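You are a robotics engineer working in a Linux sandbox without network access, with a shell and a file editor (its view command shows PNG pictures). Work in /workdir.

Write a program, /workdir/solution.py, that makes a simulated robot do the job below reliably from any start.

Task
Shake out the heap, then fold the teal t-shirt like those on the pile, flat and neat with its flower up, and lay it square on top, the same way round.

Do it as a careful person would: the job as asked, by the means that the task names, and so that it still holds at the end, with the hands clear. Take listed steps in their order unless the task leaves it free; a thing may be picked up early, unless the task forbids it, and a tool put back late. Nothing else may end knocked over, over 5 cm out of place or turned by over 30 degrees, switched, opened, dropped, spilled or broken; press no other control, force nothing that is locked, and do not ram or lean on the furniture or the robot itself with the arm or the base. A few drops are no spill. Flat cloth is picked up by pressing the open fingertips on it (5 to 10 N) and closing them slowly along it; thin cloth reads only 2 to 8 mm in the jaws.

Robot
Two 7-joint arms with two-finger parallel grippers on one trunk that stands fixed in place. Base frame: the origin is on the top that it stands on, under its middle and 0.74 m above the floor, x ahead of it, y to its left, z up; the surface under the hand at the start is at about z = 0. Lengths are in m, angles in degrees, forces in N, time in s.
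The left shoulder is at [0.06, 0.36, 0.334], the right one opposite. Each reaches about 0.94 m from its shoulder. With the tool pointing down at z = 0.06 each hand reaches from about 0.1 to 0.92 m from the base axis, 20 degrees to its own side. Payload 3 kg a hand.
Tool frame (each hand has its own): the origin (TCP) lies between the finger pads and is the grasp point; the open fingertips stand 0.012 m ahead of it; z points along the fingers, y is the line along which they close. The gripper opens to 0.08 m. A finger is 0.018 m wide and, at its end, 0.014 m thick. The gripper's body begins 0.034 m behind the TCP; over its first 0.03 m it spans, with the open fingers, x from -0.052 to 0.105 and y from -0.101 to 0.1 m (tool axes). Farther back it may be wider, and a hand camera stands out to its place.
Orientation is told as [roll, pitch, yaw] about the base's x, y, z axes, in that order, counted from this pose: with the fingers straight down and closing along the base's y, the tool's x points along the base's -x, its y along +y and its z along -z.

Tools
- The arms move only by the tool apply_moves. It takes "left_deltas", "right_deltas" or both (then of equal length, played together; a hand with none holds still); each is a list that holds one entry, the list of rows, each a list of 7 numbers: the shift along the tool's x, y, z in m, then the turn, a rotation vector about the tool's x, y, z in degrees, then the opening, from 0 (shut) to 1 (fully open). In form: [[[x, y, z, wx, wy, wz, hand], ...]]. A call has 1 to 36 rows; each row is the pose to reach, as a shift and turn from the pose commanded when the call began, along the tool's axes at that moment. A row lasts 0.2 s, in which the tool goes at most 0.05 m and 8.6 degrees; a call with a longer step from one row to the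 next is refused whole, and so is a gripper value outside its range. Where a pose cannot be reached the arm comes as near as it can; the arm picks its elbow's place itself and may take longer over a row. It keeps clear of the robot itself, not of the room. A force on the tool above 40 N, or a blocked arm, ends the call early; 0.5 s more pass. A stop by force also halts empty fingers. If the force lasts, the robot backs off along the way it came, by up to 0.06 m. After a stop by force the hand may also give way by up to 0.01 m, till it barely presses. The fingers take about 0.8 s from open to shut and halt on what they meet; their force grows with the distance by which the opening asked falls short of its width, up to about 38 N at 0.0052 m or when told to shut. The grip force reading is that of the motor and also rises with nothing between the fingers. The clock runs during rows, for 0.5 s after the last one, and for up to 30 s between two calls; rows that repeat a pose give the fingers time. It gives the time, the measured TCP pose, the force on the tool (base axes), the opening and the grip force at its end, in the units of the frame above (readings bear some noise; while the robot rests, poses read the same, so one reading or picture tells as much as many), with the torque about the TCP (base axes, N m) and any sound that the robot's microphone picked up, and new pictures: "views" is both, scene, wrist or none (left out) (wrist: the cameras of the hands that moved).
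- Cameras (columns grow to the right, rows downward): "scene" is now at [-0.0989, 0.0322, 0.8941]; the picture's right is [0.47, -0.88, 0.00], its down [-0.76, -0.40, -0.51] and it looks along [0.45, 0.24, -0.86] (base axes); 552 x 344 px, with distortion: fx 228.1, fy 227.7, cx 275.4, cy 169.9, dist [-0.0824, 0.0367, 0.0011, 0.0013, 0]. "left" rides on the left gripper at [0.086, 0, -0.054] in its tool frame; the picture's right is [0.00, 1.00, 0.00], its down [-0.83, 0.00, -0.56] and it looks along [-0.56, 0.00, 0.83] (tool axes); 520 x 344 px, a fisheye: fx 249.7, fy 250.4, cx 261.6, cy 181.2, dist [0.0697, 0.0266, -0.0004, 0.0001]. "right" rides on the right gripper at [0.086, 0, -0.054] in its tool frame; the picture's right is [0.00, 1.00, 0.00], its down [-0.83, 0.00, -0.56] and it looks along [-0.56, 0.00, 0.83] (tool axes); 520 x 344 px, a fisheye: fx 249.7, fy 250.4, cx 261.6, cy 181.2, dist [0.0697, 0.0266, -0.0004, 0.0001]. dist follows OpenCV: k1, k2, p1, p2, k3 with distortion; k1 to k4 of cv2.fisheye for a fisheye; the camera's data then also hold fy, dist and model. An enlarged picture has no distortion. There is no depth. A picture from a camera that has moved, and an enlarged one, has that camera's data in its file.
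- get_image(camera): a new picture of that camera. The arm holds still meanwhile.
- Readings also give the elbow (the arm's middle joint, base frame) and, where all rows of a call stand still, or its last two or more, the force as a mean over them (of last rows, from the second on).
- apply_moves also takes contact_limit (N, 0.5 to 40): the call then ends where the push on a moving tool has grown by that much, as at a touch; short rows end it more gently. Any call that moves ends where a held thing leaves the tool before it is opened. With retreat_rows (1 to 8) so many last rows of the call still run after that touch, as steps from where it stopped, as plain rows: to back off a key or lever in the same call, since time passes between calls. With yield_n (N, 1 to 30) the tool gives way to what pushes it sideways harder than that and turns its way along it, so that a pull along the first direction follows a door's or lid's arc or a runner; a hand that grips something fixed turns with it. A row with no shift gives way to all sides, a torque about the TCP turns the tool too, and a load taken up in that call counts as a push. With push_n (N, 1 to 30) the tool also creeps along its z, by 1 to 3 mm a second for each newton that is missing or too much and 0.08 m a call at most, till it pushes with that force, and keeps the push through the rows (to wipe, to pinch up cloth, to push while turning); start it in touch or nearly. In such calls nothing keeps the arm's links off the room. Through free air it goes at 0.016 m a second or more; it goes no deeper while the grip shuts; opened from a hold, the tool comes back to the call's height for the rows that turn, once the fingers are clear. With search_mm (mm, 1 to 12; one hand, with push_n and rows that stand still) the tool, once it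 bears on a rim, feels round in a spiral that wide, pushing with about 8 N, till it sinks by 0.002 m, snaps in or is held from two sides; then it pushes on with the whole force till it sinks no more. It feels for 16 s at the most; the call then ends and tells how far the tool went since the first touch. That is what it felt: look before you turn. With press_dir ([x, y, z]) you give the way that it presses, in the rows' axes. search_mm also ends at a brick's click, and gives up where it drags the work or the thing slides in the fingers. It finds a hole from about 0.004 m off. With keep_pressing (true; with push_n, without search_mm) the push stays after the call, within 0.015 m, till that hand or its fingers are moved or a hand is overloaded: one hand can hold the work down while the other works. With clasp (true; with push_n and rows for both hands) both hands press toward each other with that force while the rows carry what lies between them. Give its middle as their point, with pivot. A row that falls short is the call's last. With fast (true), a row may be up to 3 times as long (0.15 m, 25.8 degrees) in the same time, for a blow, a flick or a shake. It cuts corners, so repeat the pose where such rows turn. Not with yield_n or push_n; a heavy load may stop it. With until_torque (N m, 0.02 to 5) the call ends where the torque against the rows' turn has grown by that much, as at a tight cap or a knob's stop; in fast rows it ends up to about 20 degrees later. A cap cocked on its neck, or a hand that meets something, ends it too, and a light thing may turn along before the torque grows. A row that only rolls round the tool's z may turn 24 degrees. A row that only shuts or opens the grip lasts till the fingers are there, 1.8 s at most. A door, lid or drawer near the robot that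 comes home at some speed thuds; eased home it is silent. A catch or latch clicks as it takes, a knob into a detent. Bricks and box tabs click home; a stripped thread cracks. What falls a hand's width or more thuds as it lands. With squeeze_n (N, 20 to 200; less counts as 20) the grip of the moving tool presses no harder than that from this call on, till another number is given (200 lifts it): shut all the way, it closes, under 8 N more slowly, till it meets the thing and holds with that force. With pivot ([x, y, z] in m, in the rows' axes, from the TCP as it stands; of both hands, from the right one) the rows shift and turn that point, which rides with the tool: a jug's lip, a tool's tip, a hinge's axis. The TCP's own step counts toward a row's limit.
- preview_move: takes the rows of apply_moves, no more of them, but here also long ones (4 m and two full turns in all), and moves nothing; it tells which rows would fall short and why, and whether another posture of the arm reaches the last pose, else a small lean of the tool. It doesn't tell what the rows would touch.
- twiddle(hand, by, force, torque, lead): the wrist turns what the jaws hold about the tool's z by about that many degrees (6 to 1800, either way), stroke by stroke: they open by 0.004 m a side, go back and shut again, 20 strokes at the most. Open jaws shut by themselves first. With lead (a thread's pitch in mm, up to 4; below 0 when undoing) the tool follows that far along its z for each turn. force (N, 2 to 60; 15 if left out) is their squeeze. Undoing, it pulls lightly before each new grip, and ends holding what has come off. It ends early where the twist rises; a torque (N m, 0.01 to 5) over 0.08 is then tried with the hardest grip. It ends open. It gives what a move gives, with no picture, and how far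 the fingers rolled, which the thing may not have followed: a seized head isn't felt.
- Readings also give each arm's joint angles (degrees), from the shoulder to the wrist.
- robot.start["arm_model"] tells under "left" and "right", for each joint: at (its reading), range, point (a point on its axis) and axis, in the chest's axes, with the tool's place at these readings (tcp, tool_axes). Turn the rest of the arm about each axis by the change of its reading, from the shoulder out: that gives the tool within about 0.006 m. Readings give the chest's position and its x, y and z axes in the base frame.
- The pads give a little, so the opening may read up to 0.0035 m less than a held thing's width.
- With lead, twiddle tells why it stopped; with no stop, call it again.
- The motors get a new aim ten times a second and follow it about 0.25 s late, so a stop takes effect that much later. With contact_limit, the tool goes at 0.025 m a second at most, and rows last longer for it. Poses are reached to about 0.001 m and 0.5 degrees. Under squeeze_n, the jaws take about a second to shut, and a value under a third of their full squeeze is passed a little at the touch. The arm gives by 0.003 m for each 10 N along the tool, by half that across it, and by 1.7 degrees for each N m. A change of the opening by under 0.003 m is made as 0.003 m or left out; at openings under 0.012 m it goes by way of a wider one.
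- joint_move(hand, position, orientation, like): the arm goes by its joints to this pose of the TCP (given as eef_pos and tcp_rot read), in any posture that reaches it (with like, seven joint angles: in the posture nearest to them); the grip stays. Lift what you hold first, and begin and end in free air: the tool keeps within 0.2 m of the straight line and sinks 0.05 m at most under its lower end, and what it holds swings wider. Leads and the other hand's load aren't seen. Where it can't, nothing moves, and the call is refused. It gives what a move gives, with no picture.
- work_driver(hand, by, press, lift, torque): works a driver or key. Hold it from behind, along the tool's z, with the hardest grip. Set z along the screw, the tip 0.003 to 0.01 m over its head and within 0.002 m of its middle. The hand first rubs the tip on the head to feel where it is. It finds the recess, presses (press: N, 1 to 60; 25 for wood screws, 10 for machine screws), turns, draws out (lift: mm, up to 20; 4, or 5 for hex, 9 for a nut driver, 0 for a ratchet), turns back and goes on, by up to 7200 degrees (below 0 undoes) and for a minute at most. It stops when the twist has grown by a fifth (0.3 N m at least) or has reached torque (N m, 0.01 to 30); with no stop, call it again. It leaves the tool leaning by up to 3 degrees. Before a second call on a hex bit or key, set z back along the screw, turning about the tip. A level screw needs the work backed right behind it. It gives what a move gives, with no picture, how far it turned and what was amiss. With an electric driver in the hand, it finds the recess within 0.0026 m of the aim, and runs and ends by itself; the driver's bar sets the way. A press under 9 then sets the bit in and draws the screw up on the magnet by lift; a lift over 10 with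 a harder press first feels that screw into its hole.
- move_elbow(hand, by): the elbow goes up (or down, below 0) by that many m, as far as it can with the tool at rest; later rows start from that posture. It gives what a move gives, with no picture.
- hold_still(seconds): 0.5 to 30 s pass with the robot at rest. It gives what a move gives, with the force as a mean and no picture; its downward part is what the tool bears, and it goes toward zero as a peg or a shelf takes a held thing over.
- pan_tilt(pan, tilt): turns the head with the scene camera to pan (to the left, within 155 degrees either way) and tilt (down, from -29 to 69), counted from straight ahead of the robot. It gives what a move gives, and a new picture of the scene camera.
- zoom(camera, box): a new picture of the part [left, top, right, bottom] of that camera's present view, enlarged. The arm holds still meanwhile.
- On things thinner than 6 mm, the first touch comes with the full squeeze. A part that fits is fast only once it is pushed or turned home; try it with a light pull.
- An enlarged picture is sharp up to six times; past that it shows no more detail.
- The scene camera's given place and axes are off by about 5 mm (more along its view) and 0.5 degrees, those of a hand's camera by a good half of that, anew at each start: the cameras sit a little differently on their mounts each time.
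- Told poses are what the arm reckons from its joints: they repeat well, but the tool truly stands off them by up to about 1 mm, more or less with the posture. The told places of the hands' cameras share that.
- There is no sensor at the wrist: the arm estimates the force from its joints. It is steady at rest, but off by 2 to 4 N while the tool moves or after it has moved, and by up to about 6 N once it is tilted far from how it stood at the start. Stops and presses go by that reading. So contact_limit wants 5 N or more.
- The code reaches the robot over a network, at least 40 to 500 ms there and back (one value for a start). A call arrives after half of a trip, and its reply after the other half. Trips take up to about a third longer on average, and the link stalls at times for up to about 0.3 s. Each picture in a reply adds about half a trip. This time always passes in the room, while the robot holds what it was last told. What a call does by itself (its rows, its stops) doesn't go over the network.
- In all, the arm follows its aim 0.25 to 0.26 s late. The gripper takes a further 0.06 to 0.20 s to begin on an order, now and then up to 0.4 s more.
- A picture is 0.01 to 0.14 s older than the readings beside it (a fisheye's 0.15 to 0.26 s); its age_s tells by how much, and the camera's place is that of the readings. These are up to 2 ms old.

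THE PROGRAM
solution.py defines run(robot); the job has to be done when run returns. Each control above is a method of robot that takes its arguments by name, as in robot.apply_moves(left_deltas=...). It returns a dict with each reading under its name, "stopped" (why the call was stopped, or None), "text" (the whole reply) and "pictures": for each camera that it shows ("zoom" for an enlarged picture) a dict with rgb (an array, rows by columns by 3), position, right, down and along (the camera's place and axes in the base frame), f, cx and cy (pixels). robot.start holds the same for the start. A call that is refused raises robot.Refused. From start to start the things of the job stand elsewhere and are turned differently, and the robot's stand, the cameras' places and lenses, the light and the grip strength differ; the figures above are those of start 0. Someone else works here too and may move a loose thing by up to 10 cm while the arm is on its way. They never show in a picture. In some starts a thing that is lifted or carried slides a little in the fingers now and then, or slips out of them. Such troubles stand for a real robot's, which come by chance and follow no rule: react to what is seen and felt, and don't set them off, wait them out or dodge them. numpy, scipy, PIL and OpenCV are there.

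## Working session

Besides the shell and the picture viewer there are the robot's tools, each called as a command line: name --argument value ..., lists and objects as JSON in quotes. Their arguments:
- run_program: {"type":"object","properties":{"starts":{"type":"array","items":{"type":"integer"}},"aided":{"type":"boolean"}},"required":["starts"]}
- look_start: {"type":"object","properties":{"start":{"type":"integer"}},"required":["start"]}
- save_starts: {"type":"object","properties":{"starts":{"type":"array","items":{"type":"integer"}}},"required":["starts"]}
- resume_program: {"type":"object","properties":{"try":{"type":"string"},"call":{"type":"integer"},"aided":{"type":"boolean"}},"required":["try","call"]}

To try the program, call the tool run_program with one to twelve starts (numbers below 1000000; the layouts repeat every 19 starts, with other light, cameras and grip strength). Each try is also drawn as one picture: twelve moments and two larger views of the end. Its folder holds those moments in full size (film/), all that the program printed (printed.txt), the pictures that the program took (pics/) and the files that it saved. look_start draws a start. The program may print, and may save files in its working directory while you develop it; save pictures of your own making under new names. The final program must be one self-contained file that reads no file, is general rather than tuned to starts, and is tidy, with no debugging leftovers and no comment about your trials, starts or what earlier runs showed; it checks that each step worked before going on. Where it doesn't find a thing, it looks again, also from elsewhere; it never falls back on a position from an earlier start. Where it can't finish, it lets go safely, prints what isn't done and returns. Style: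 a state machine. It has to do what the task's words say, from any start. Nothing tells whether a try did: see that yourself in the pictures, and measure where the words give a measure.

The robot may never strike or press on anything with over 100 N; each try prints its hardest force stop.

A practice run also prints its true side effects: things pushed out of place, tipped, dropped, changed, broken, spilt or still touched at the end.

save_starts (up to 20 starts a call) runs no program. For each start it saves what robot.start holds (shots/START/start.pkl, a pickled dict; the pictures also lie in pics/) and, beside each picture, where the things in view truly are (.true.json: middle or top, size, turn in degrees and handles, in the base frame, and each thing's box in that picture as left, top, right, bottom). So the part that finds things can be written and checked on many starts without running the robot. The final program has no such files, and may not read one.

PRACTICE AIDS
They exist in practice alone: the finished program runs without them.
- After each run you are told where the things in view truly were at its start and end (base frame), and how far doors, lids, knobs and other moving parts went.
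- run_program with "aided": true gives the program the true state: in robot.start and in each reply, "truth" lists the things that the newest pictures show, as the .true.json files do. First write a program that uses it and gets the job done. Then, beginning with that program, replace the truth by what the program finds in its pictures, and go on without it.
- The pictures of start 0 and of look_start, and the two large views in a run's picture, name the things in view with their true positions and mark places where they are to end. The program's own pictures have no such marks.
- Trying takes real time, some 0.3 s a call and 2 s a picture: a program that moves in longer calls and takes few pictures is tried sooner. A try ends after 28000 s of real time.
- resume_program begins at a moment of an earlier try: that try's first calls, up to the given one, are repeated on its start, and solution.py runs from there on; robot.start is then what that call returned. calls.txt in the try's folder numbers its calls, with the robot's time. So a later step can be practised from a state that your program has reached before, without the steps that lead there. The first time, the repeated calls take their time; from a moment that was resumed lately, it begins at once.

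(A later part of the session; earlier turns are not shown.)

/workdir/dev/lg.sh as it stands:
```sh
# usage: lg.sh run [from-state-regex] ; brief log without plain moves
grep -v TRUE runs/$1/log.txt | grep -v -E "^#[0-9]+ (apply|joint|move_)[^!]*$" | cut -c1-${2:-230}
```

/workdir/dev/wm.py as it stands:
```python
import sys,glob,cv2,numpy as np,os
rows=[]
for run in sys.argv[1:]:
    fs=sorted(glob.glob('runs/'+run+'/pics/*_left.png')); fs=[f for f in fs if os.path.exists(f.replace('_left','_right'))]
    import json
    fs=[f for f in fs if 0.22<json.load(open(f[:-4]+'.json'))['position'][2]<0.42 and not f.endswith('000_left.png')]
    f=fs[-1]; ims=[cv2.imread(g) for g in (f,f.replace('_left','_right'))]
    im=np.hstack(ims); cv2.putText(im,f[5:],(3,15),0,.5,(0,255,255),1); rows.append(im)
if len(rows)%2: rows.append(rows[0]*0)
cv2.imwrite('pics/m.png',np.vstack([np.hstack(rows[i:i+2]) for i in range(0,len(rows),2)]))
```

```bash
cd /workdir; for s in 85 92 91 86 84; do echo == $s; grep -n -A14 "fold_half" runs/044_start$s/log.txt | cut -c1-230 | head -40; done
```

```text
== 85
195:STATE fold_half after call 127 wall 2233
196-   pinch {'left': [[0.303, -0.045, 0.016], -107.033, [0.083, -0.026, -0.996]], 'right': [[0.289, -0.203, 0.019], -62.033, [-0.168, 0.477, -0.863]]}
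197-#128 apply n=10 t=286.2 w=2237 | l 0.296 -0.044 0.083 F -0.2 -0.3 -1.1 w 0.0459 q 51 15 7 145 -17 18 -33 | r 0.300 -0.237 0.076 F 0.2 -1.3 0.1 w 0.0459 q 11 -2 9 170 70 33 15
198-#129 apply n=3 t=287.3 w=2241 | l 0.302 -0.045 0.023 F -0.4 -1.0 0.5 w 0.0459 q 56 26 0 142 -20 10 -30 | r 0.291 -0.210 0.026 F 0.1 -0.4 -0.6 w 0.0459 q 14 12 13 164 89 27 -0
199-#130 apply n=14 t=290.7 w=2265 | l 0.316 -0.050 0.016 F -1.1 -0.5 7.0 w 0.0046 q 55 28 1 139 -21 9 -31 | r 0.301 -0.198 0.019 F -1.1 0.1 3.1 w 0.0041 q 14 15 13 161 90 27 -1
200-#131 apply n=12 t=293.7 w=2296 | l 0.338 -0.047 0.252 F 1.6 0.2 -0.4 w 0.0046 q 45 -5 11 138 -4 43 -48 | r 0.324 -0.204 0.252 F -0.3 0.2 -1.2 w 0.0041 q 6 -37 10 167 42 61 50
201-#131 TRUE {"corners":[[0.343,-0.031,0.24],[0.293,-0.192,0.249],[0.57,-0.214,0.011],[0.572,-0.059,0.011]],"top_z":0.258,"own_corners":[[0.555,-0.107,0.02],[0.559,-0.181,0.026],[0.37,-0.168,0.147],[0.385,-0.121,0.178]],"lies_ope
202-#132 apply n=12 t=297.0 w=2331 | l 0.554 -0.060 0.033 F -1.0 -0.7 1.3 w 0.0046 q 37 42 3 106 -9 28 -60 | r 0.556 -0.219 0.033 F 0.2 1.5 -0.1 w 0.0041 q 7 29 9 130 101 19 -30
203-   let_go {'left': [[0.554, -0.06, 0.036], -107.033, [0.083, -0.026, -0.996]], 'right': [[0.557, -0.219, 0.036], -56.964, [0.286, 0.477, -0.831]]}
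204-#133 apply n=1 t=298.2 w=2344 | l 0.553 -0.060 0.032 F 0.2 -0.7 0.6 w 0.0275 q 37 42 3 106 -9 28 -60 | r 0.557 -0.219 0.033 F 0.9 1.0 -0.7 w 0.0281 q 7 29 9 130 101 19 -30
205-#134 apply n=4 t=299.6 w=2355 | l 0.558 -0.060 0.102 F -0.7 -0.3 -1.2 w 0.0275 q 36 34 5 108 -9 34 -60 | r 0.576 -0.254 0.091 F 1.0 0.4 -1.5 w 0.0281 q 5 20 6 134 84 22 -15
206-#135 apply n=10 t=302.9 w=2365 | l 0.422 0.299 0.358 F 0.2 -0.9 -0.1 w 0.0799 q 18 -34 -8 147 -5 67 14 | r 0.419 -0.490 0.357 F -0.2 0.0 -0.4 w 0.0797 q -11 -31 -8 145 -4 66 -16
207-STATE check_packet after call 135 wall 2365
208-#136 apply n=8 t=305.2 w=2368 | r 0.536 -0.111 0.295 F -0.4 -1.2 -0.5 w 0.0797 q 12 14 18 104 -4 85 1
209-#137 TRUE {"corners":[[0.413,-0.037,0.02],[0.41,-0.227,0.02],[0.594,-0.229,0.022],[0.579,-0.051,0.023]],"top_z":0.058,"own_corners":[[0.564,-0.114,0.013],[0.577,-0.166,0.011],[0.524,-0.185,0.017],[0.538,-0.137,0.005]],"lies_op
== 92
197:STATE fold_half after call 130 wall 2250
198-   pinch {'left': [[0.308, -0.086, 0.016], -102.033, [0.085, -0.018, -0.996]], 'right': [[0.305, -0.242, 0.019], -57.033, [-0.209, 0.461, -0.863]]}
199-#131 apply n=9 t=293.0 w=2255 | l 0.301 -0.084 0.084 F 2.2 1.4 0.6 w 0.0460 q 42 20 17 137 -25 23 -21 | r 0.318 -0.276 0.079 F 0.7 -1.0 -1.0 w 0.0460 q -7 -2 16 168 55 37 13
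200-#132 apply n=3 t=294.3 w=2260 | l 0.306 -0.085 0.025 F 0.8 1.4 -0.7 w 0.0460 q 46 29 11 134 -32 17 -15 | r 0.306 -0.248 0.029 F 0.7 -1.2 -1.4 w 0.0460 q -3 12 20 164 72 27 2
201-#133 apply n=14 t=298.3 w=2297 | l 0.322 -0.089 0.016 F 0.3 0.2 7.0 w 0.0046 q 46 32 10 131 -33 16 -16 | r 0.315 -0.234 0.018 F 1.0 -1.5 5.0 w 0.0046 q -2 16 21 161 74 25 0
202-#134 apply n=12 t=301.3 w=2327 | l 0.343 -0.085 0.252 F 1.1 1.0 -1.1 w 0.0042 q 32 1 26 131 -6 45 -40 | r 0.340 -0.239 0.252 F 1.4 2.1 -2.3 w 0.0042 q -6 -34 14 163 40 68 40
203-#134 TRUE {"corners":[[0.345,-0.069,0.248],[0.308,-0.227,0.255],[0.587,-0.24,0.002],[0.586,-0.08,0.004]],"top_z":0.259,"own_corners":[[0.579,-0.137,0.017],[0.576,-0.176,0.018],[0.361,-0.161,0.208],[0.372,-0.158,0.22]],"lies_op
204-#135 apply n=12 t=304.5 w=2361 | l 0.560 -0.083 0.031 F -0.1 -0.5 1.1 w 0.0042 q 38 44 3 105 -44 21 -23 | r 0.578 -0.239 0.033 F -1.2 0.7 0.7 w 0.0042 q -9 32 23 129 82 13 -22
205-   let_go {'left': [[0.561, -0.085, 0.036], -102.74, [0.34, -0.018, -0.94]], 'right': [[0.579, -0.239, 0.036], -51.449, [0.251, 0.461, -0.852]]}
206-#136 apply n=1 t=310.1 w=2414 | l 0.559 -0.083 0.031 F 1.5 0.4 -0.1 w 0.0281 q 38 44 3 106 -44 21 -22 | r 0.579 -0.240 0.032 F -0.8 0.8 0.2 w 0.0281 q -9 32 23 129 81 13 -22
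207-#137 apply n=5 t=311.8 w=2428 | l 0.576 -0.080 0.096 F 1.5 2.3 -0.9 w 0.0281 q 33 37 8 106 -39 26 -29 | r 0.571 -0.270 0.092 F 0.9 1.5 -0.7 w 0.0281 q -10 20 20 136 73 19 -13
208-#138 apply n=10 t=315.3 w=2438 | l 0.420 0.286 0.358 F 1.8 -0.8 0.3 w 0.0798 q 14 -33 -3 147 -2 67 13 | r 0.420 -0.535 0.357 F 1.4 1.5 -0.4 w 0.0794 q -25 -27 -1 142 -1 65 -25
209-STATE check_packet after call 138 wall 2438
210-#139 apply n=8 t=317.8 w=2440 | r 0.549 -0.136 0.294 F 0.0 0.7 -2.8 w 0.0794 q -1 15 29 103 -8 85 1
211-#140 TRUE {"corners":[[0.425,-0.074,0.017],[0.435,-0.26,0.014],[0.647,-0.232,0.023],[0.601,-0.076,0.034]],"top_z":0.055,"own_corners":[[0.588,-0.138,0.009],[0.588,-0.164,0.015],[0.579,-0.203,0.009],[0.575,-0.121,0.009]],"lies_
== 91
147:STATE fold_half after call 96 wall 1997
148-   pinch {'left': [[0.228, 0.111, 0.019], 54.53, [-0.36, -0.612, -0.704]], 'right': [[0.2, -0.03, 0.018], 99.53, [0.126, -0.241, -0.962]]}
149-#97 apply n=9 t=236.9 w=2002 | l 0.253 0.155 0.067 F -2.3 0.4 -1.4 w 0.0459 q 12 6 17 166 78 45 6 | r 0.191 -0.016 0.082 F 1.4 -0.1 0.6 w 0.0460 q 18 13 51 152 -37 38 3
150-#98 apply n=3 t=238.5 w=2007 | l 0.233 0.121 0.028 F -1.7 1.1 -1.6 w 0.0459 q 16 17 21 161 92 39 -3 | r 0.199 -0.030 0.025 F 0.7 -1.5 -0.2 w 0.0460 q 24 24 39 150 -56 35 16
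151-#99 apply n=14 t=242.9 w=2045 | l 0.238 0.102 0.018 F 0.7 -0.2 9.4 w 0.0060 q 17 21 22 158 94 38 -4 | r 0.214 -0.030 0.017 F -1.0 -1.9 7.2 w 0.0080 q 24 26 36 148 -58 34 15
152-#100 apply n=11 t=246.1 w=2084 | l 0.262 0.107 0.252 F -1.8 0.9 -3.1 w 0.0058 q 14 -33 17 166 61 68 44 | r 0.235 -0.034 0.253 F 0.0 -1.5 -2.0 w 0.0041 q 23 -26 44 150 5 59 -40
153-#100 TRUE {"corners":[[0.22,-0.025,0.238],[0.477,-0.053,0.011],[0.49,0.103,0.003],[0.206,0.077,0.235]],"top_z":0.263,"own_corners":[[0.469,0.032,0.017],[0.491,0.015,0.026],[0.293,0.021,0.173],[0.285,0.092,0.212]],"lies_open":0
154-#101 apply n=12 t=249.9 w=2132 | l 0.469 0.087 0.031 F -3.7 -1.2 1.3 w 0.0056 q 12 28 18 134 94 23 -21 | r 0.471 -0.059 0.034 F -1.8 -0.3 0.8 w 0.0041 q 8 32 30 130 -79 40 8
155-   let_go {'left': [[0.471, 0.087, 0.036], 48.745, [0.04, -0.612, -0.79]], 'right': [[0.471, -0.058, 0.036], 100.095, [0.371, -0.241, -0.897]]}
156-#102 apply n=1 t=251.5 w=2145 | l 0.470 0.087 0.032 F -2.0 -0.7 2.8 w 0.0271 q 12 28 18 134 94 23 -20 | r 0.471 -0.059 0.033 F -0.8 -1.4 -1.4 w 0.0281 q 8 32 30 130 -79 40 8
157-#103 apply n=4 t=253.3 w=2157 | l 0.461 0.128 0.086 F -1.5 -0.6 -0.7 w 0.0276 q 9 15 17 143 85 28 -13 | r 0.485 -0.047 0.096 F 0.0 0.1 -1.6 w 0.0281 q 5 25 35 130 -68 42 -2
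158-#104 apply n=10 t=256.7 w=2169 | l 0.420 0.339 0.356 F 0.4 -0.2 0.2 w 0.0799 q -5 -35 8 148 4 67 -0 | r 0.418 -0.361 0.358 F -0.3 -1.1 -1.0 w 0.0799 q -15 -36 13 148 8 67 -8
159-#105 joint n=0 t=258.4 w=2171 | r 0.420 -0.360 0.360 F -0.6 -0.2 0.9 w 0.0799 q -1 -35 1 148 0 67 -0
160-STATE check_packet after call 105 wall 2171
161-#106 apply n=8 t=261.2 w=2174 | r 0.450 0.052 0.300 F 0.6 -1.3 -1.9 w 0.0799 q 22 20 26 97 -2 86 19
== 86
173:STATE fold_half after call 113 wall 2237
174-   pinch {'left': [[0.306, -0.12, 0.016], -100.847, [0.086, -0.016, -0.996]], 'right': [[0.315, -0.277, 0.019], -55.847, [-0.218, 0.456, -0.863]]}
175-#114 apply n=9 t=287.2 w=2243 | l 0.299 -0.118 0.085 F 0.4 0.3 0.3 w 0.0460 q 43 23 19 131 -26 26 -17 | r 0.329 -0.308 0.079 F 2.8 -1.4 -0.3 w 0.0460 q -12 -0 14 166 48 39 11
176-#115 apply n=3 t=288.8 w=2246 | l 0.304 -0.119 0.025 F -0.9 1.7 0.1 w 0.0460 q 47 32 13 128 -32 20 -12 | r 0.317 -0.281 0.029 F 2.5 -2.1 -0.7 w 0.0460 q -9 12 18 164 63 29 1
177-#116 apply n=14 t=292.6 w=2274 | l 0.321 -0.124 0.016 F 0.4 0.6 8.3 w 0.0070 q 46 35 13 125 -33 20 -13 | r 0.325 -0.268 0.018 F 0.3 -1.3 6.3 w 0.0044 q -8 16 19 161 65 27 1
178-#117 apply n=12 t=296.0 w=2309 | l 0.339 -0.117 0.250 F -0.1 -1.4 -2.1 w 0.0065 q 33 6 28 126 -9 46 -34 | r 0.350 -0.274 0.253 F 1.3 -0.9 -1.3 w 0.0044 q -11 -32 13 161 36 70 34
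179-#117 TRUE {"corners":[[0.341,-0.1,0.25],[0.329,-0.264,0.246],[0.59,-0.264,0.009],[0.585,-0.097,0.012]],"top_z":0.254,"own_corners":[[0.584,-0.129,0.013],[0.572,-0.203,0.012],[0.362,-0.22,0.226],[0.368,-0.195,0.185]],"lies_open
180-#118 apply n=12 t=299.8 w=2349 | l 0.563 -0.106 0.031 F 0.1 0.2 2.3 w 0.0062 q 38 46 5 101 -43 23 -22 | r 0.577 -0.262 0.034 F -1.0 1.1 -0.8 w 0.0042 q -12 31 23 130 78 14 -23
181-   let_go {'left': [[0.563, -0.106, 0.036], -101.488, [0.341, -0.016, -0.94]], 'right': [[0.577, -0.263, 0.036], -50.163, [0.242, 0.456, -0.856]]}
182-#119 apply n=1 t=301.3 w=2365 | l 0.562 -0.105 0.031 F 1.0 1.2 1.3 w 0.0281 q 38 46 5 101 -43 23 -22 | r 0.576 -0.262 0.034 F -0.4 -0.4 -0.8 w 0.0281 q -12 31 23 130 78 14 -23
183-#120 apply n=4 t=303.1 w=2382 | l 0.578 -0.101 0.096 F -1.5 -0.7 -0.7 w 0.0283 q 34 39 9 103 -39 28 -28 | r 0.600 -0.291 0.093 F 0.8 -0.2 -2.6 w 0.0281 q -11 22 17 132 65 22 -9
184-#121 apply n=10 t=306.4 w=2392 | l 0.421 0.283 0.357 F -0.9 -0.9 -1.1 w 0.0801 q 14 -33 -2 147 -1 66 13 | r 0.420 -0.545 0.359 F 1.2 1.0 -0.9 w 0.0801 q -24 -26 -3 141 -2 65 -26
185-STATE check_packet after call 121 wall 2392
186-#122 apply n=8 t=309.1 w=2396 | r 0.548 -0.158 0.295 F -0.7 -0.7 1.4 w 0.0801 q 1 13 25 106 -7 85 -2
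187-#123 TRUE {"corners":[[0.423,-0.106,0.022],[0.443,-0.292,0.014],[0.657,-0.259,0.008],[0.638,-0.094,0.012]],"top_z":0.04,"own_corners":[[0.598,-0.136,0.009],[0.586,-0.196,0.009],[0.61,-0.201,0.019],[0.547,-0.183,0.005]],"lies_o
== 84
139:STATE fold_half after call 91 wall 1628
140-   pinch {'left': [[0.208, 0.098, 0.018], -93.713, [0.101, 0.253, -0.962]], 'right': [[0.195, -0.052, 0.019], -48.713, [-0.42, 0.572, -0.704]]}
141-#92 apply n=9 t=179.7 w=1633 | l 0.201 0.079 0.085 F 0.1 -0.6 0.2 w 0.0461 q 36 0 29 163 -23 30 -6 | r 0.223 -0.094 0.066 F 0.3 0.5 5.8 w 0.0461 q 10 9 32 163 85 40 7
142-#93 apply n=3 t=180.9 w=1637 | l 0.207 0.094 0.027 F 0.4 0.3 -0.3 w 0.0461 q 37 14 20 160 -49 24 12 | r 0.201 -0.062 0.025 F 0.7 1.4 6.1 w 0.0461 q 13 22 35 157 97 32 -3
143-#94 apply n=14 t=184.3 w=1668 | l 0.222 0.096 0.017 F -1.2 0.0 10.1 w 0.0070 q 37 17 17 158 -53 23 13 | r 0.206 -0.046 0.018 F 0.4 -0.1 11.1 w 0.0035 q 15 25 35 154 96 31 -3
144-#95 apply n=11 t=187.1 w=1703 | l 0.243 0.096 0.252 F 0.3 -0.2 -0.9 w 0.0061 q 40 -30 22 158 -2 60 -34 | r 0.230 -0.052 0.253 F 0.9 0.7 5.8 w 0.0035 q 13 -33 30 163 69 69 44
145-#95 TRUE {"corners":[[0.195,-0.036,0.242],[0.482,-0.077,0.007],[0.48,0.09,0.01],[0.239,0.113,0.249]],"top_z":0.258,"own_corners":[[0.474,0.034,0.019],[0.47,-0.04,0.026],[0.269,-0.028,0.142],[0.287,0.089,0.203]],"lies_open":0.3
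146-#96 apply n=13 t=190.4 w=1751 | l 0.479 0.079 0.035 F 0.1 -1.0 5.5 w 0.0061 q 22 29 16 132 -94 40 32 | r 0.473 -0.070 0.035 F 1.9 -0.1 4.0 w 0.0035 q 2 31 31 133 79 16 -12
147-   let_go {'left': [[0.48, 0.079, 0.036], -94.513, [0.568, 0.253, -0.783]], 'right': [[0.473, -0.071, 0.036], -42.612, [-0.012, 0.572, -0.82]]}
148-#97 apply n=1 t=192.4 w=1784 | l 0.479 0.078 0.037 F 3.5 -0.2 5.9 w 0.0273 q 22 28 16 133 -93 39 32 | r 0.472 -0.071 0.035 F 2.4 -0.7 3.1 w 0.0284 q 2 31 31 133 79 16 -12
149-#98 apply n=4 t=193.8 w=1805 | l 0.480 0.059 0.088 F 1.2 -0.1 0.3 w 0.0281 q 22 22 19 134 -84 41 25 | r 0.483 -0.113 0.092 F 1.4 1.1 2.3 w 0.0284 q -0 18 27 140 70 25 -4
150-#99 apply n=9 t=196.5 w=1815 | l 0.420 0.339 0.359 F 0.0 0.3 -0.8 w 0.0800 q 7 -35 -4 148 -2 67 5 | r 0.419 -0.358 0.360 F 2.2 0.5 2.1 w 0.0798 q -14 -36 12 148 8 68 -7
151-STATE check_packet after call 99 wall 1815
152-#100 apply n=8 t=198.8 w=1817 | r 0.450 0.041 0.296 F -0.8 2.6 1.2 w 0.0798 q 9 21 40 99 -6 86 22
153-#101 TRUE {"corners":[[0.323,-0.065,0.011],[0.552,-0.081,0.009],[0.557,0.081,0.002],[0.342,0.108,0.021]],"top_z":0.035,"own_corners":[[0.492,0.039,0.01],[0.504,-0.011,0.011],[0.455,-0.017,0.011],[0.475,0.086,0.008]],"lies_open
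```

```bash
cd /workdir; cat dev/sp.py; python3 dev/wm.py 044_start85 044_start92 044_start91 044_start86 044_start84 044_start98; cp pics/m.png pics/w.png; python3 dev/sp.py 044_start85 044_start92 044_start91 044_start86; diff <(sed -n '/def fold_half/,/def check_packet/p' src_v10/p3.py) <(sed -n '/def fold_half/,/def check_packet/p' src/p3.py)
```

```text
# strips and packets of runs: sp.py run...
import sys,glob,json,re,subprocess,numpy as np
args=[]
for run in sys.argv[1:]:
    d='runs/'+run; L=open(d+'/log.txt').read()
    fs=[f for f in sorted(glob.glob(d+'/pics/*.png')) if 'scene' not in f and 'zoom' not in f]
    z={f:json.load(open(f[:-4]+'.json'))['position'] for f in fs}
    k=[i for i,f in enumerate(fs[:-2]) if i>6 and f.endswith('left.png') and fs[i+1]==f.replace('left','right') and 0.22<z[f][2]<0.42]
    if not k: continue
    k=k[-1]; b=[float(x) for x in re.findall(r'as_body Frame\(\[([-\d.]+), ([-\d.]+)\]',L)[-1]]
    args+=[f'{fs[k-1]}:{b[0]-0.22},{b[1]},0.006,0.24',f'{fs[k+2]}:{b[0]-0.2},{b[1]},0.02,0.16']
    print(run,fs[k-1][-14:],fs[k+2][-14:])
import cv2
sys.path.insert(0,'dev'); from cam import *
ims=[]
for a in args:
    f,c=a.split(':'); x,y,z,r=[float(v) for v in c.split(',')]; w=r*0.62 if r>0.2 else r*0.85
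    im=topview(load(f),x-r,x+r,y-w,y+w,r/250,z,False)[:500,:,::-1].astype(np.float32)
    im=np.clip(255*(im/np.percentile(im,99))**0.9,0,255).astype(np.uint8).copy(); im=cv2.resize(im,(310 if r>0.2 else 425,500))
    cv2.putText(im,f.replace('runs/','').replace('pics/',''),(3,494),0,.45,(0,0,255),1); ims.append(im)
ims=[np.hstack(ims[i:i+2]) for i in range(0,len(ims),2)]
while len(ims)%2: ims.append(ims[0]*0)
cv2.imwrite('pics/m.png',np.vstack([np.hstack(ims[i:i+2]) for i in range(0,len(ims),2)]))
044_start85 /157_right.png /169_right.png
044_start92 /160_right.png /173_right.png
044_start91 /121_right.png /135_right.png
044_start86 /142_right.png /154_right.png
7c7
<         across, half = (left + right) / 2, (left - right) / 2 - 0.016
---
>         across = (left + right) / 2
9c9,10
<         spots = {h: back.point(patch.end(back, half * SIDE[h]) + 0.012, half * SIDE[h]) for h in HANDS}
---
>         edge = np.column_stack(back.local(patch.edge))
>         spots = {h: edge[np.argmax(edge @ [-1, 1.5 * SIDE[h]])] + [0.012, -0.011 * SIDE[h]] for h in HANDS}
15,16c16,18
<             places = [at(spots[hand] + s * onward, z) for s, z in ((0.02, 0.12), (0.035, 0.255))]
<             places += [at(hem.point(0.047 - overhang - s, -half * SIDE[hand]), z) for s, z in over]
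---
>             u, v = spots[hand]
>             places = [at(back.point(u + s, v), z) for s, z in ((0.02, 0.12), (0.035, 0.255))]
>             places += [at(hem.point(u + 0.018 - overhang - s, -v), z) for s, z in over]
19c21
<                 offers[hand].append(self.pinch_offer(2 * cost + 0.3 * abs(skew - 15) + 0.4 * pitch, spots[hand], axes, poses, 0.003))
---
>                 offers[hand].append(self.pinch_offer(2 * cost + 0.3 * abs(skew - 15) + 0.4 * pitch, back.point(u, v), axes, poses, 0.003))
21c23
<         self.pinch(ways, 0.038, 0.012 * onward, 0.01)
---
>         self.pinch(ways, 0.046, 0.014 * onward, 0.01)
```

View /workdir/pics/w.png

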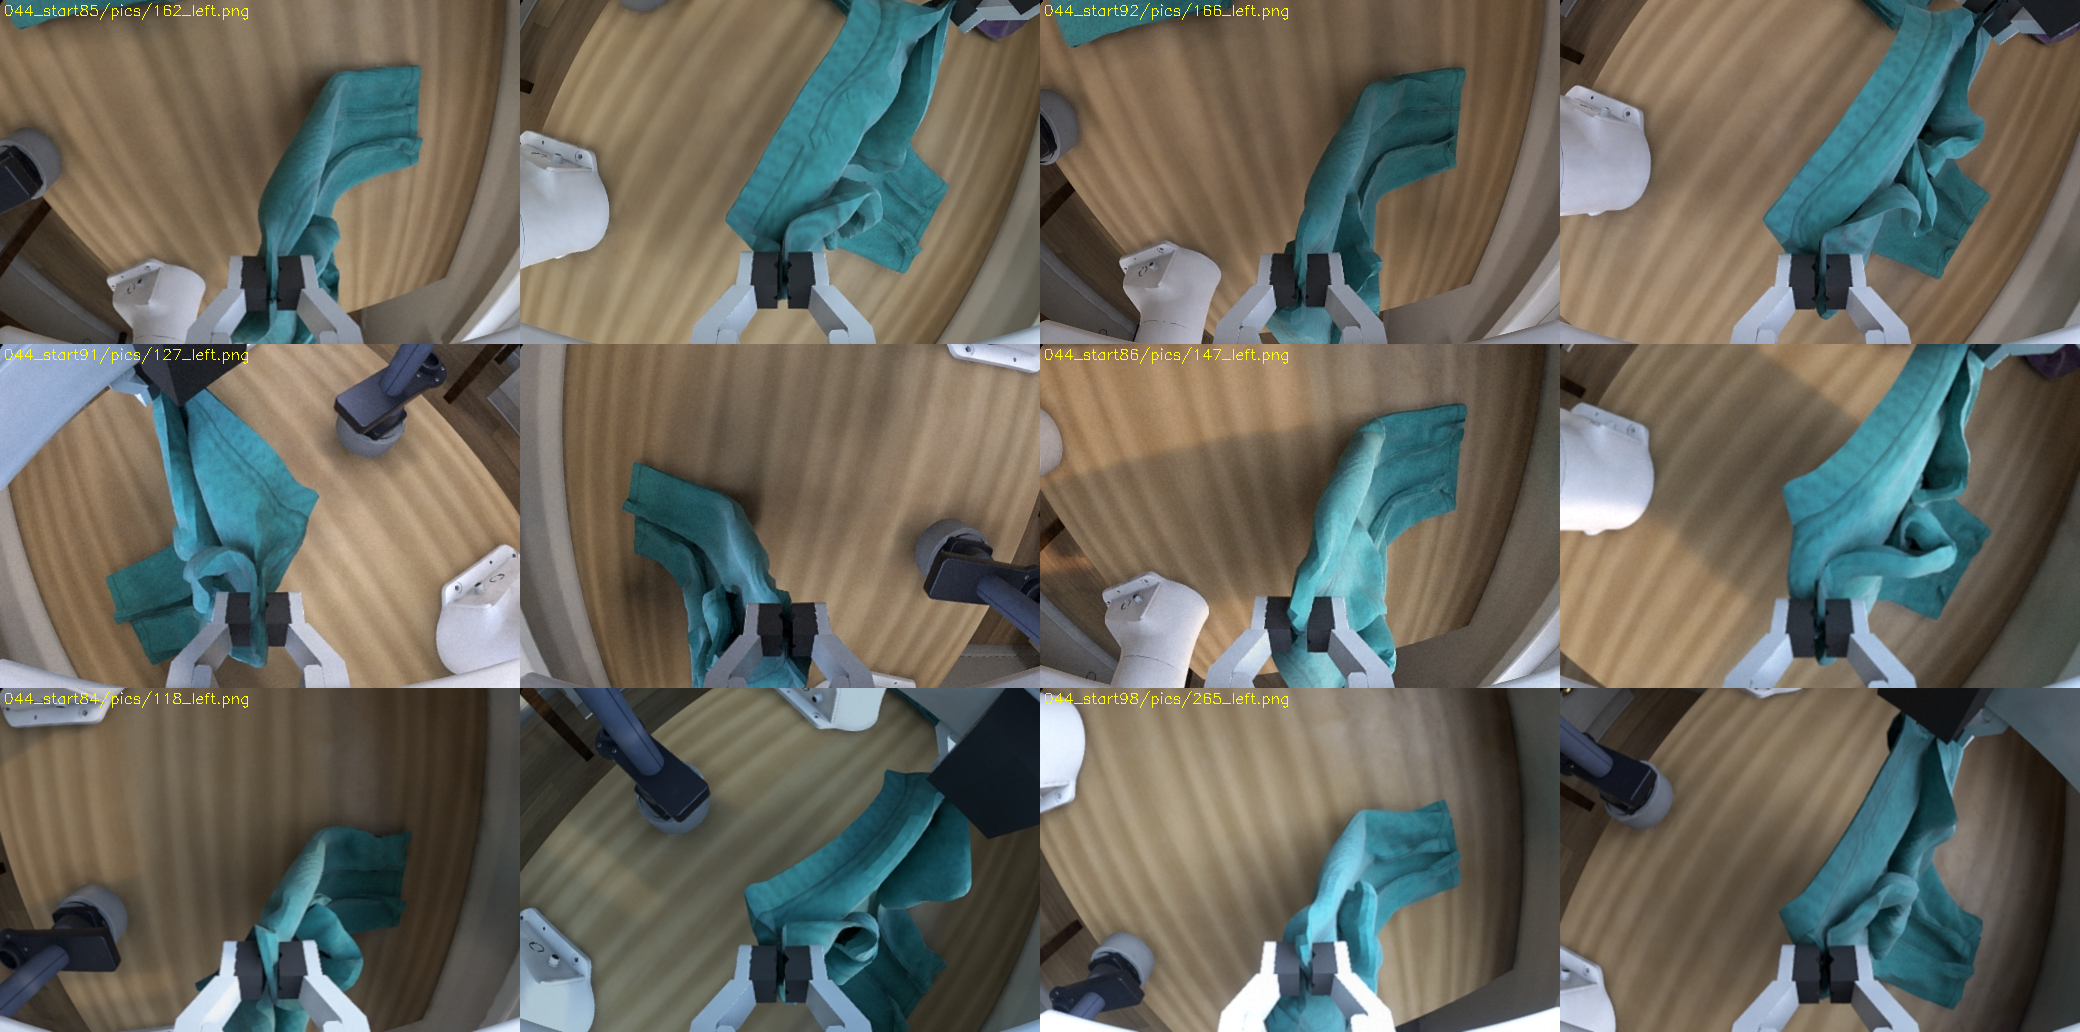

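View /workdir/pics/m.png

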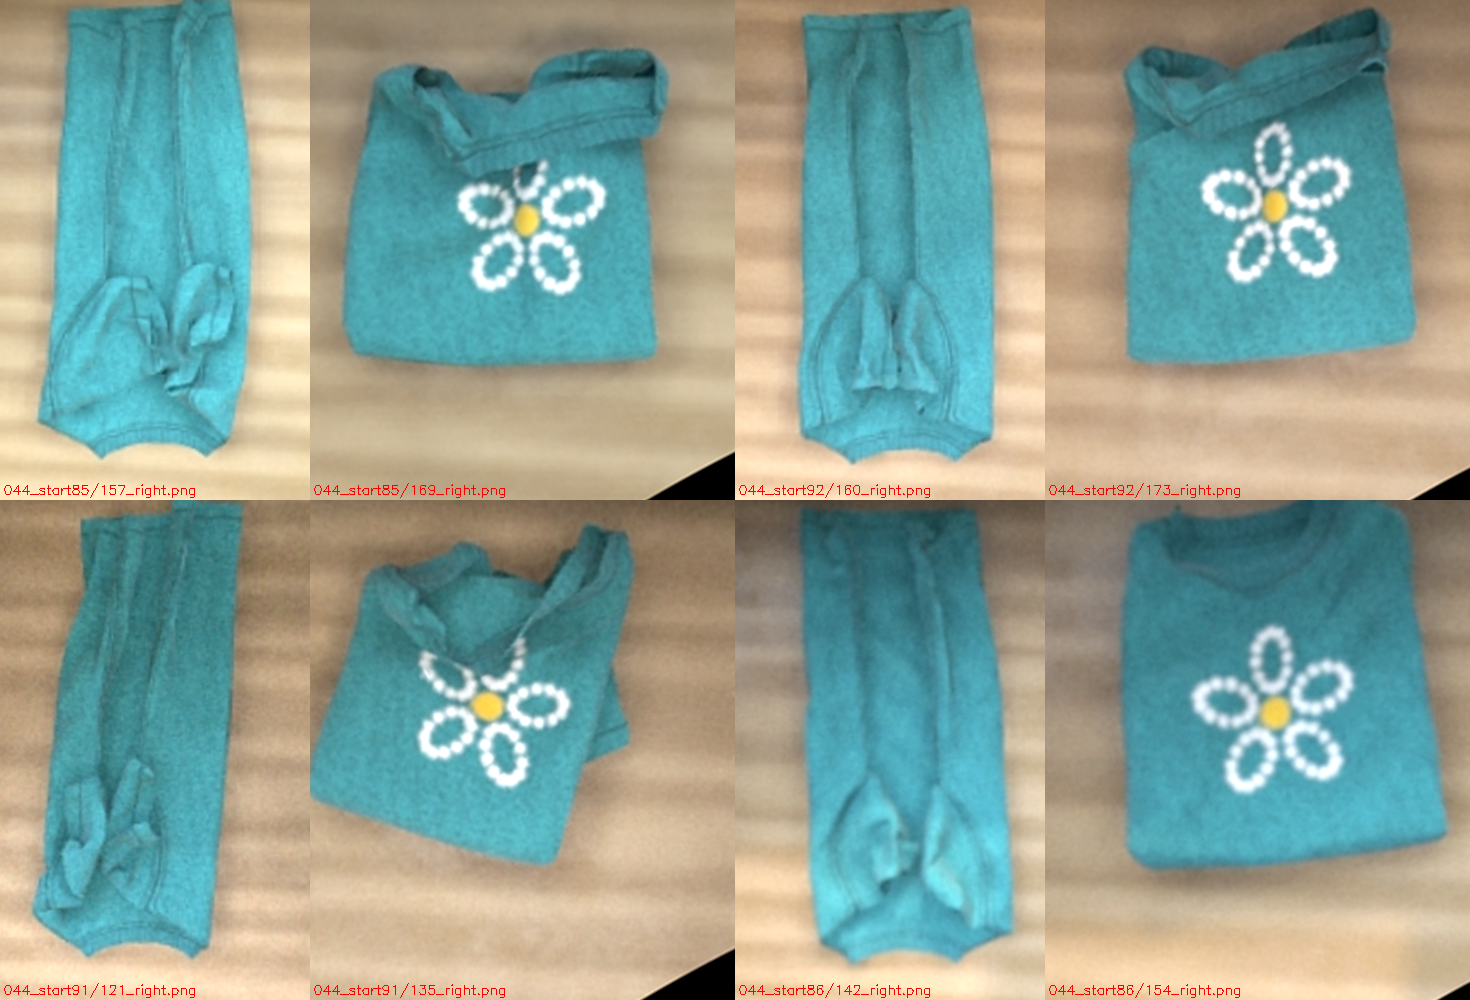

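```bash
cd /workdir; for s in 88 96; do echo == $s; sh dev/lg.sh 044_start$s 260 | head -70; done
```

```text
== 88
STATE survey after call 0 wall 0
   table_edges [0.755, 0.55]
   table_edges [0.755, 0.545]
   PILE [[[0.246, 0.17, 0.031], -84.0], [[0.258, 0.178, 0.01], -86.0]]
   PILE [[[0.246, 0.17, 0.031], -84.0], [[0.258, 0.178, 0.01], -86.0]]
   as_folded Frame([0.137, 0.158] 7deg 0.220x0.182) [0.203, 0.167] 44.695 0.036
   table_edges [0.485, 0.54]
   flowers [[[0.202, 0.168], 7, 0.99]]
   flower_height 0.029
   as_folded Frame([0.137, 0.158] 7deg 0.220x0.182) [0.203, 0.167] 44.695 0.036
STATE grab after call 10 wall 29
   PILE [[[0.246, 0.17, 0.031], -84.0], [[0.258, 0.178, 0.01], -86.0]]
STATE hang after call 20 wall 227
STATE take_lowest after call 23 wall 476
   lowest_tip [0.51, -0.156, 0.438]
STATE pass_over after call 29 wall 640
STATE take_lowest after call 32 wall 842
   lowest_tip [0.477, -0.098, 0.356]
STATE spread_by_corners after call 38 wall 925
#40 move_ n=0 t=68.1 w=962 | l 0.501 -0.022 0.452 F -1.0 0.7 0.3 w 0.0035 q 5 -6 25 114 46 63 92 !! left hand out of reach, approached as far as the arm can: row 1
   let_go {'left': [[0.29, 0.018, 0.026], 54.403, [-0.208, 0.0, -0.978]], 'right': [[0.29, -0.456, 0.031], -76.4, [-0.347, 0.345, -0.872]]}
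STATE examine after call 45 wall 1057
   PILE [[[0.246, 0.17, 0.031], -84.0], [[0.258, 0.178, 0.01], -86.0]]
   PILE [[[0.246, 0.17, 0.031], -84.0], [[0.258, 0.178, 0.01], -86.0]]
   table_edges [0.745, 0.535]
   open_hem [None, None]
STATE spread_by_sleeves after call 51 wall 1073
   pinch {'left': [[0.285, 0.005, 0.013], -30.0, [-0.15, 0.087, -0.985]], 'right': [[0.462, -0.226, 0.013], 0.0, [-0.174, 0.0, -0.985]]}
   let_go {'left': [[0.26, 0.018, 0.025], -30.379, [-0.147, 0.147, -0.978]], 'right': [[0.26, -0.323, 0.025], 2.345, [-0.691, -0.092, -0.717]]}
STATE examine after call 59 wall 1299
   PILE [[[0.246, 0.17, 0.031], -84.0], [[0.258, 0.178, 0.01], -86.0]]
   table_edges [0.75, None]
   open_hem [None, None]
STATE spread_by_sleeves after call 62 wall 1307
   pinch {'left': [[0.301, 0.036, 0.013], -60.0, [-0.087, 0.15, -0.985]], 'right': [[0.541, -0.176, 0.012], 0.0, [0.0, 0.0, -1.0]]}
   let_go {'left': [[0.3, 0.038, 0.016], -59.6, [-0.09, 0.154, -0.984]], 'right': [[0.541, -0.175, 0.016], 0.102, [0.007, 0.005, -1.0]]}
PRINT spread_by_sleeves: a pinch failed: the jaws are empty
STATE spread_by_sleeves after call 68 wall 1455
   PILE [[[0.246, 0.17, 0.031], -84.0], [[0.258, 0.178, 0.01], -86.0]]
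   pinch {'left': [[0.3, 0.04, 0.013], -60.0, [-0.087, 0.15, -0.985]], 'right': [[0.543, -0.184, 0.012], 0.0, [0.0, 0.0, -1.0]]}
PRINT spread_by_sleeves: the shirt slipped out of the fingers
STATE recover after call 75 wall 1658
STATE hang after call 77 wall 1678
DEV STOP
PRINT The shirt lies folded on the pile.
== 96
STATE survey after call 0 wall 0
   table_edges [0.755, 0.825]
   table_edges [0.745, 0.82]
   PILE [[[0.249, 0.513, 0.031], -102.0], [[0.258, 0.511, 0.01], -104.0]]
   PILE [[[0.249, 0.513, 0.031], -102.0], [[0.258, 0.511, 0.01], -104.0]]
   as_folded Frame([0.137, 0.535] -11deg 0.223x0.184) [0.206, 0.52] 40.607 0.038
   table_edges [0.745, 0.84]
   flowers [[[0.205, 0.521], -11, 0.99]]
   flower_height 0.033
   as_folded Frame([0.137, 0.535] -11deg 0.223x0.184) [0.206, 0.52] 40.607 0.038
STATE grab after call 10 wall 30
   PILE [[[0.249, 0.513, 0.031], -102.0], [[0.258, 0.511, 0.01], -104.0]]
   PILE [[[0.249, 0.513, 0.031], -102.0], [[0.258, 0.511, 0.01], -104.0]]
STATE hang after call 18 wall 118
STATE take_lowest after call 21 wall 343
   lowest_tip [0.471, 0.023, 0.4]
STATE pass_over after call 27 wall 637
STATE take_lowest after call 30 wall 809
   lowest_tip [0.455, -0.045, 0.373]
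STATE spread_by_corners after call 36 wall 930
   let_go {'left': [[0.29, 0.228, 0.032], 79.206, [-0.423, 0.016, -0.906]], 'right': [[0.29, -0.228, 0.032], -79.21, [-0.423, -0.017, -0.906]]}
STATE examine after call 42 wall 1061
   PILE [[[0.249, 0.513, 0.031], -102.0], [[0.258, 0.511, 0.01], -104.0]]
   table_edges [0.75, 0.55]
   open_hem [None, None]
STATE spread_by_sleeves after call 45 wall 1069
   pinch {'left': [[0.474, 0.052, 0.012], 0.0, [0.0, 0.0, -1.0]], 'right': [[0.28, -0.212, 0.015], 0.0, [-0.5, 0.0, -0.866]]}
#49 move_ n=0 t=103.6 w=1211 | r 0.281 -0.212 0.018 F 0.2 5.4 9.9 w 0.0086 q 14 16 13 159 18 33 10 !! right hand out of reach, approached as far as the arm can: row 1
#50 apply n=16 t=105.9 w=1238 | l 0.468 0.066 0.123 F 1.9 -1.0 0.4 w 0.0033 q 26 14 10 137 -5 30 40 | r 0.297 -0.207 0.123 F -1.2 1.8 -1.3 w 0.0000 q 13 -6 14 160 17 52 13 !! stopped in row 4 (right hand): the held thing left the tool; the commanded pose is no
PRINT spread_by_sleeves: a move was stopped (stopped in row 4 (right hand): the held thing left the tool; the commanded pose is now the measured one)
STATE recover after call 50 wall 1238
STATE hang after call 52 wall 1269
STATE take_lowest after call 55 wall 1338
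   lowest_tip [0.402, 0.081, 0.165]
   lowest_tip [0.436, -0.043, 0.218]
STATE pass_over after call 67 wall 1490
STATE take_lowest after call 70 wall 1557
   lowest_tip [0.378, 0.053, 0.399]
STATE pass_over after call 76 wall 1622
STATE take_lowest after call 79 wall 1686
   lowest_tip None
   lowest_tip None
   lowest_tip None
   lowest_tip None
PRINT take_lowest: the lowest tip was not caught
STATE recover after call 92 wall 1826
STATE hang after call 94 wall 1867
DEV STOP
PRINT The shirt lies folded on the pile.
```

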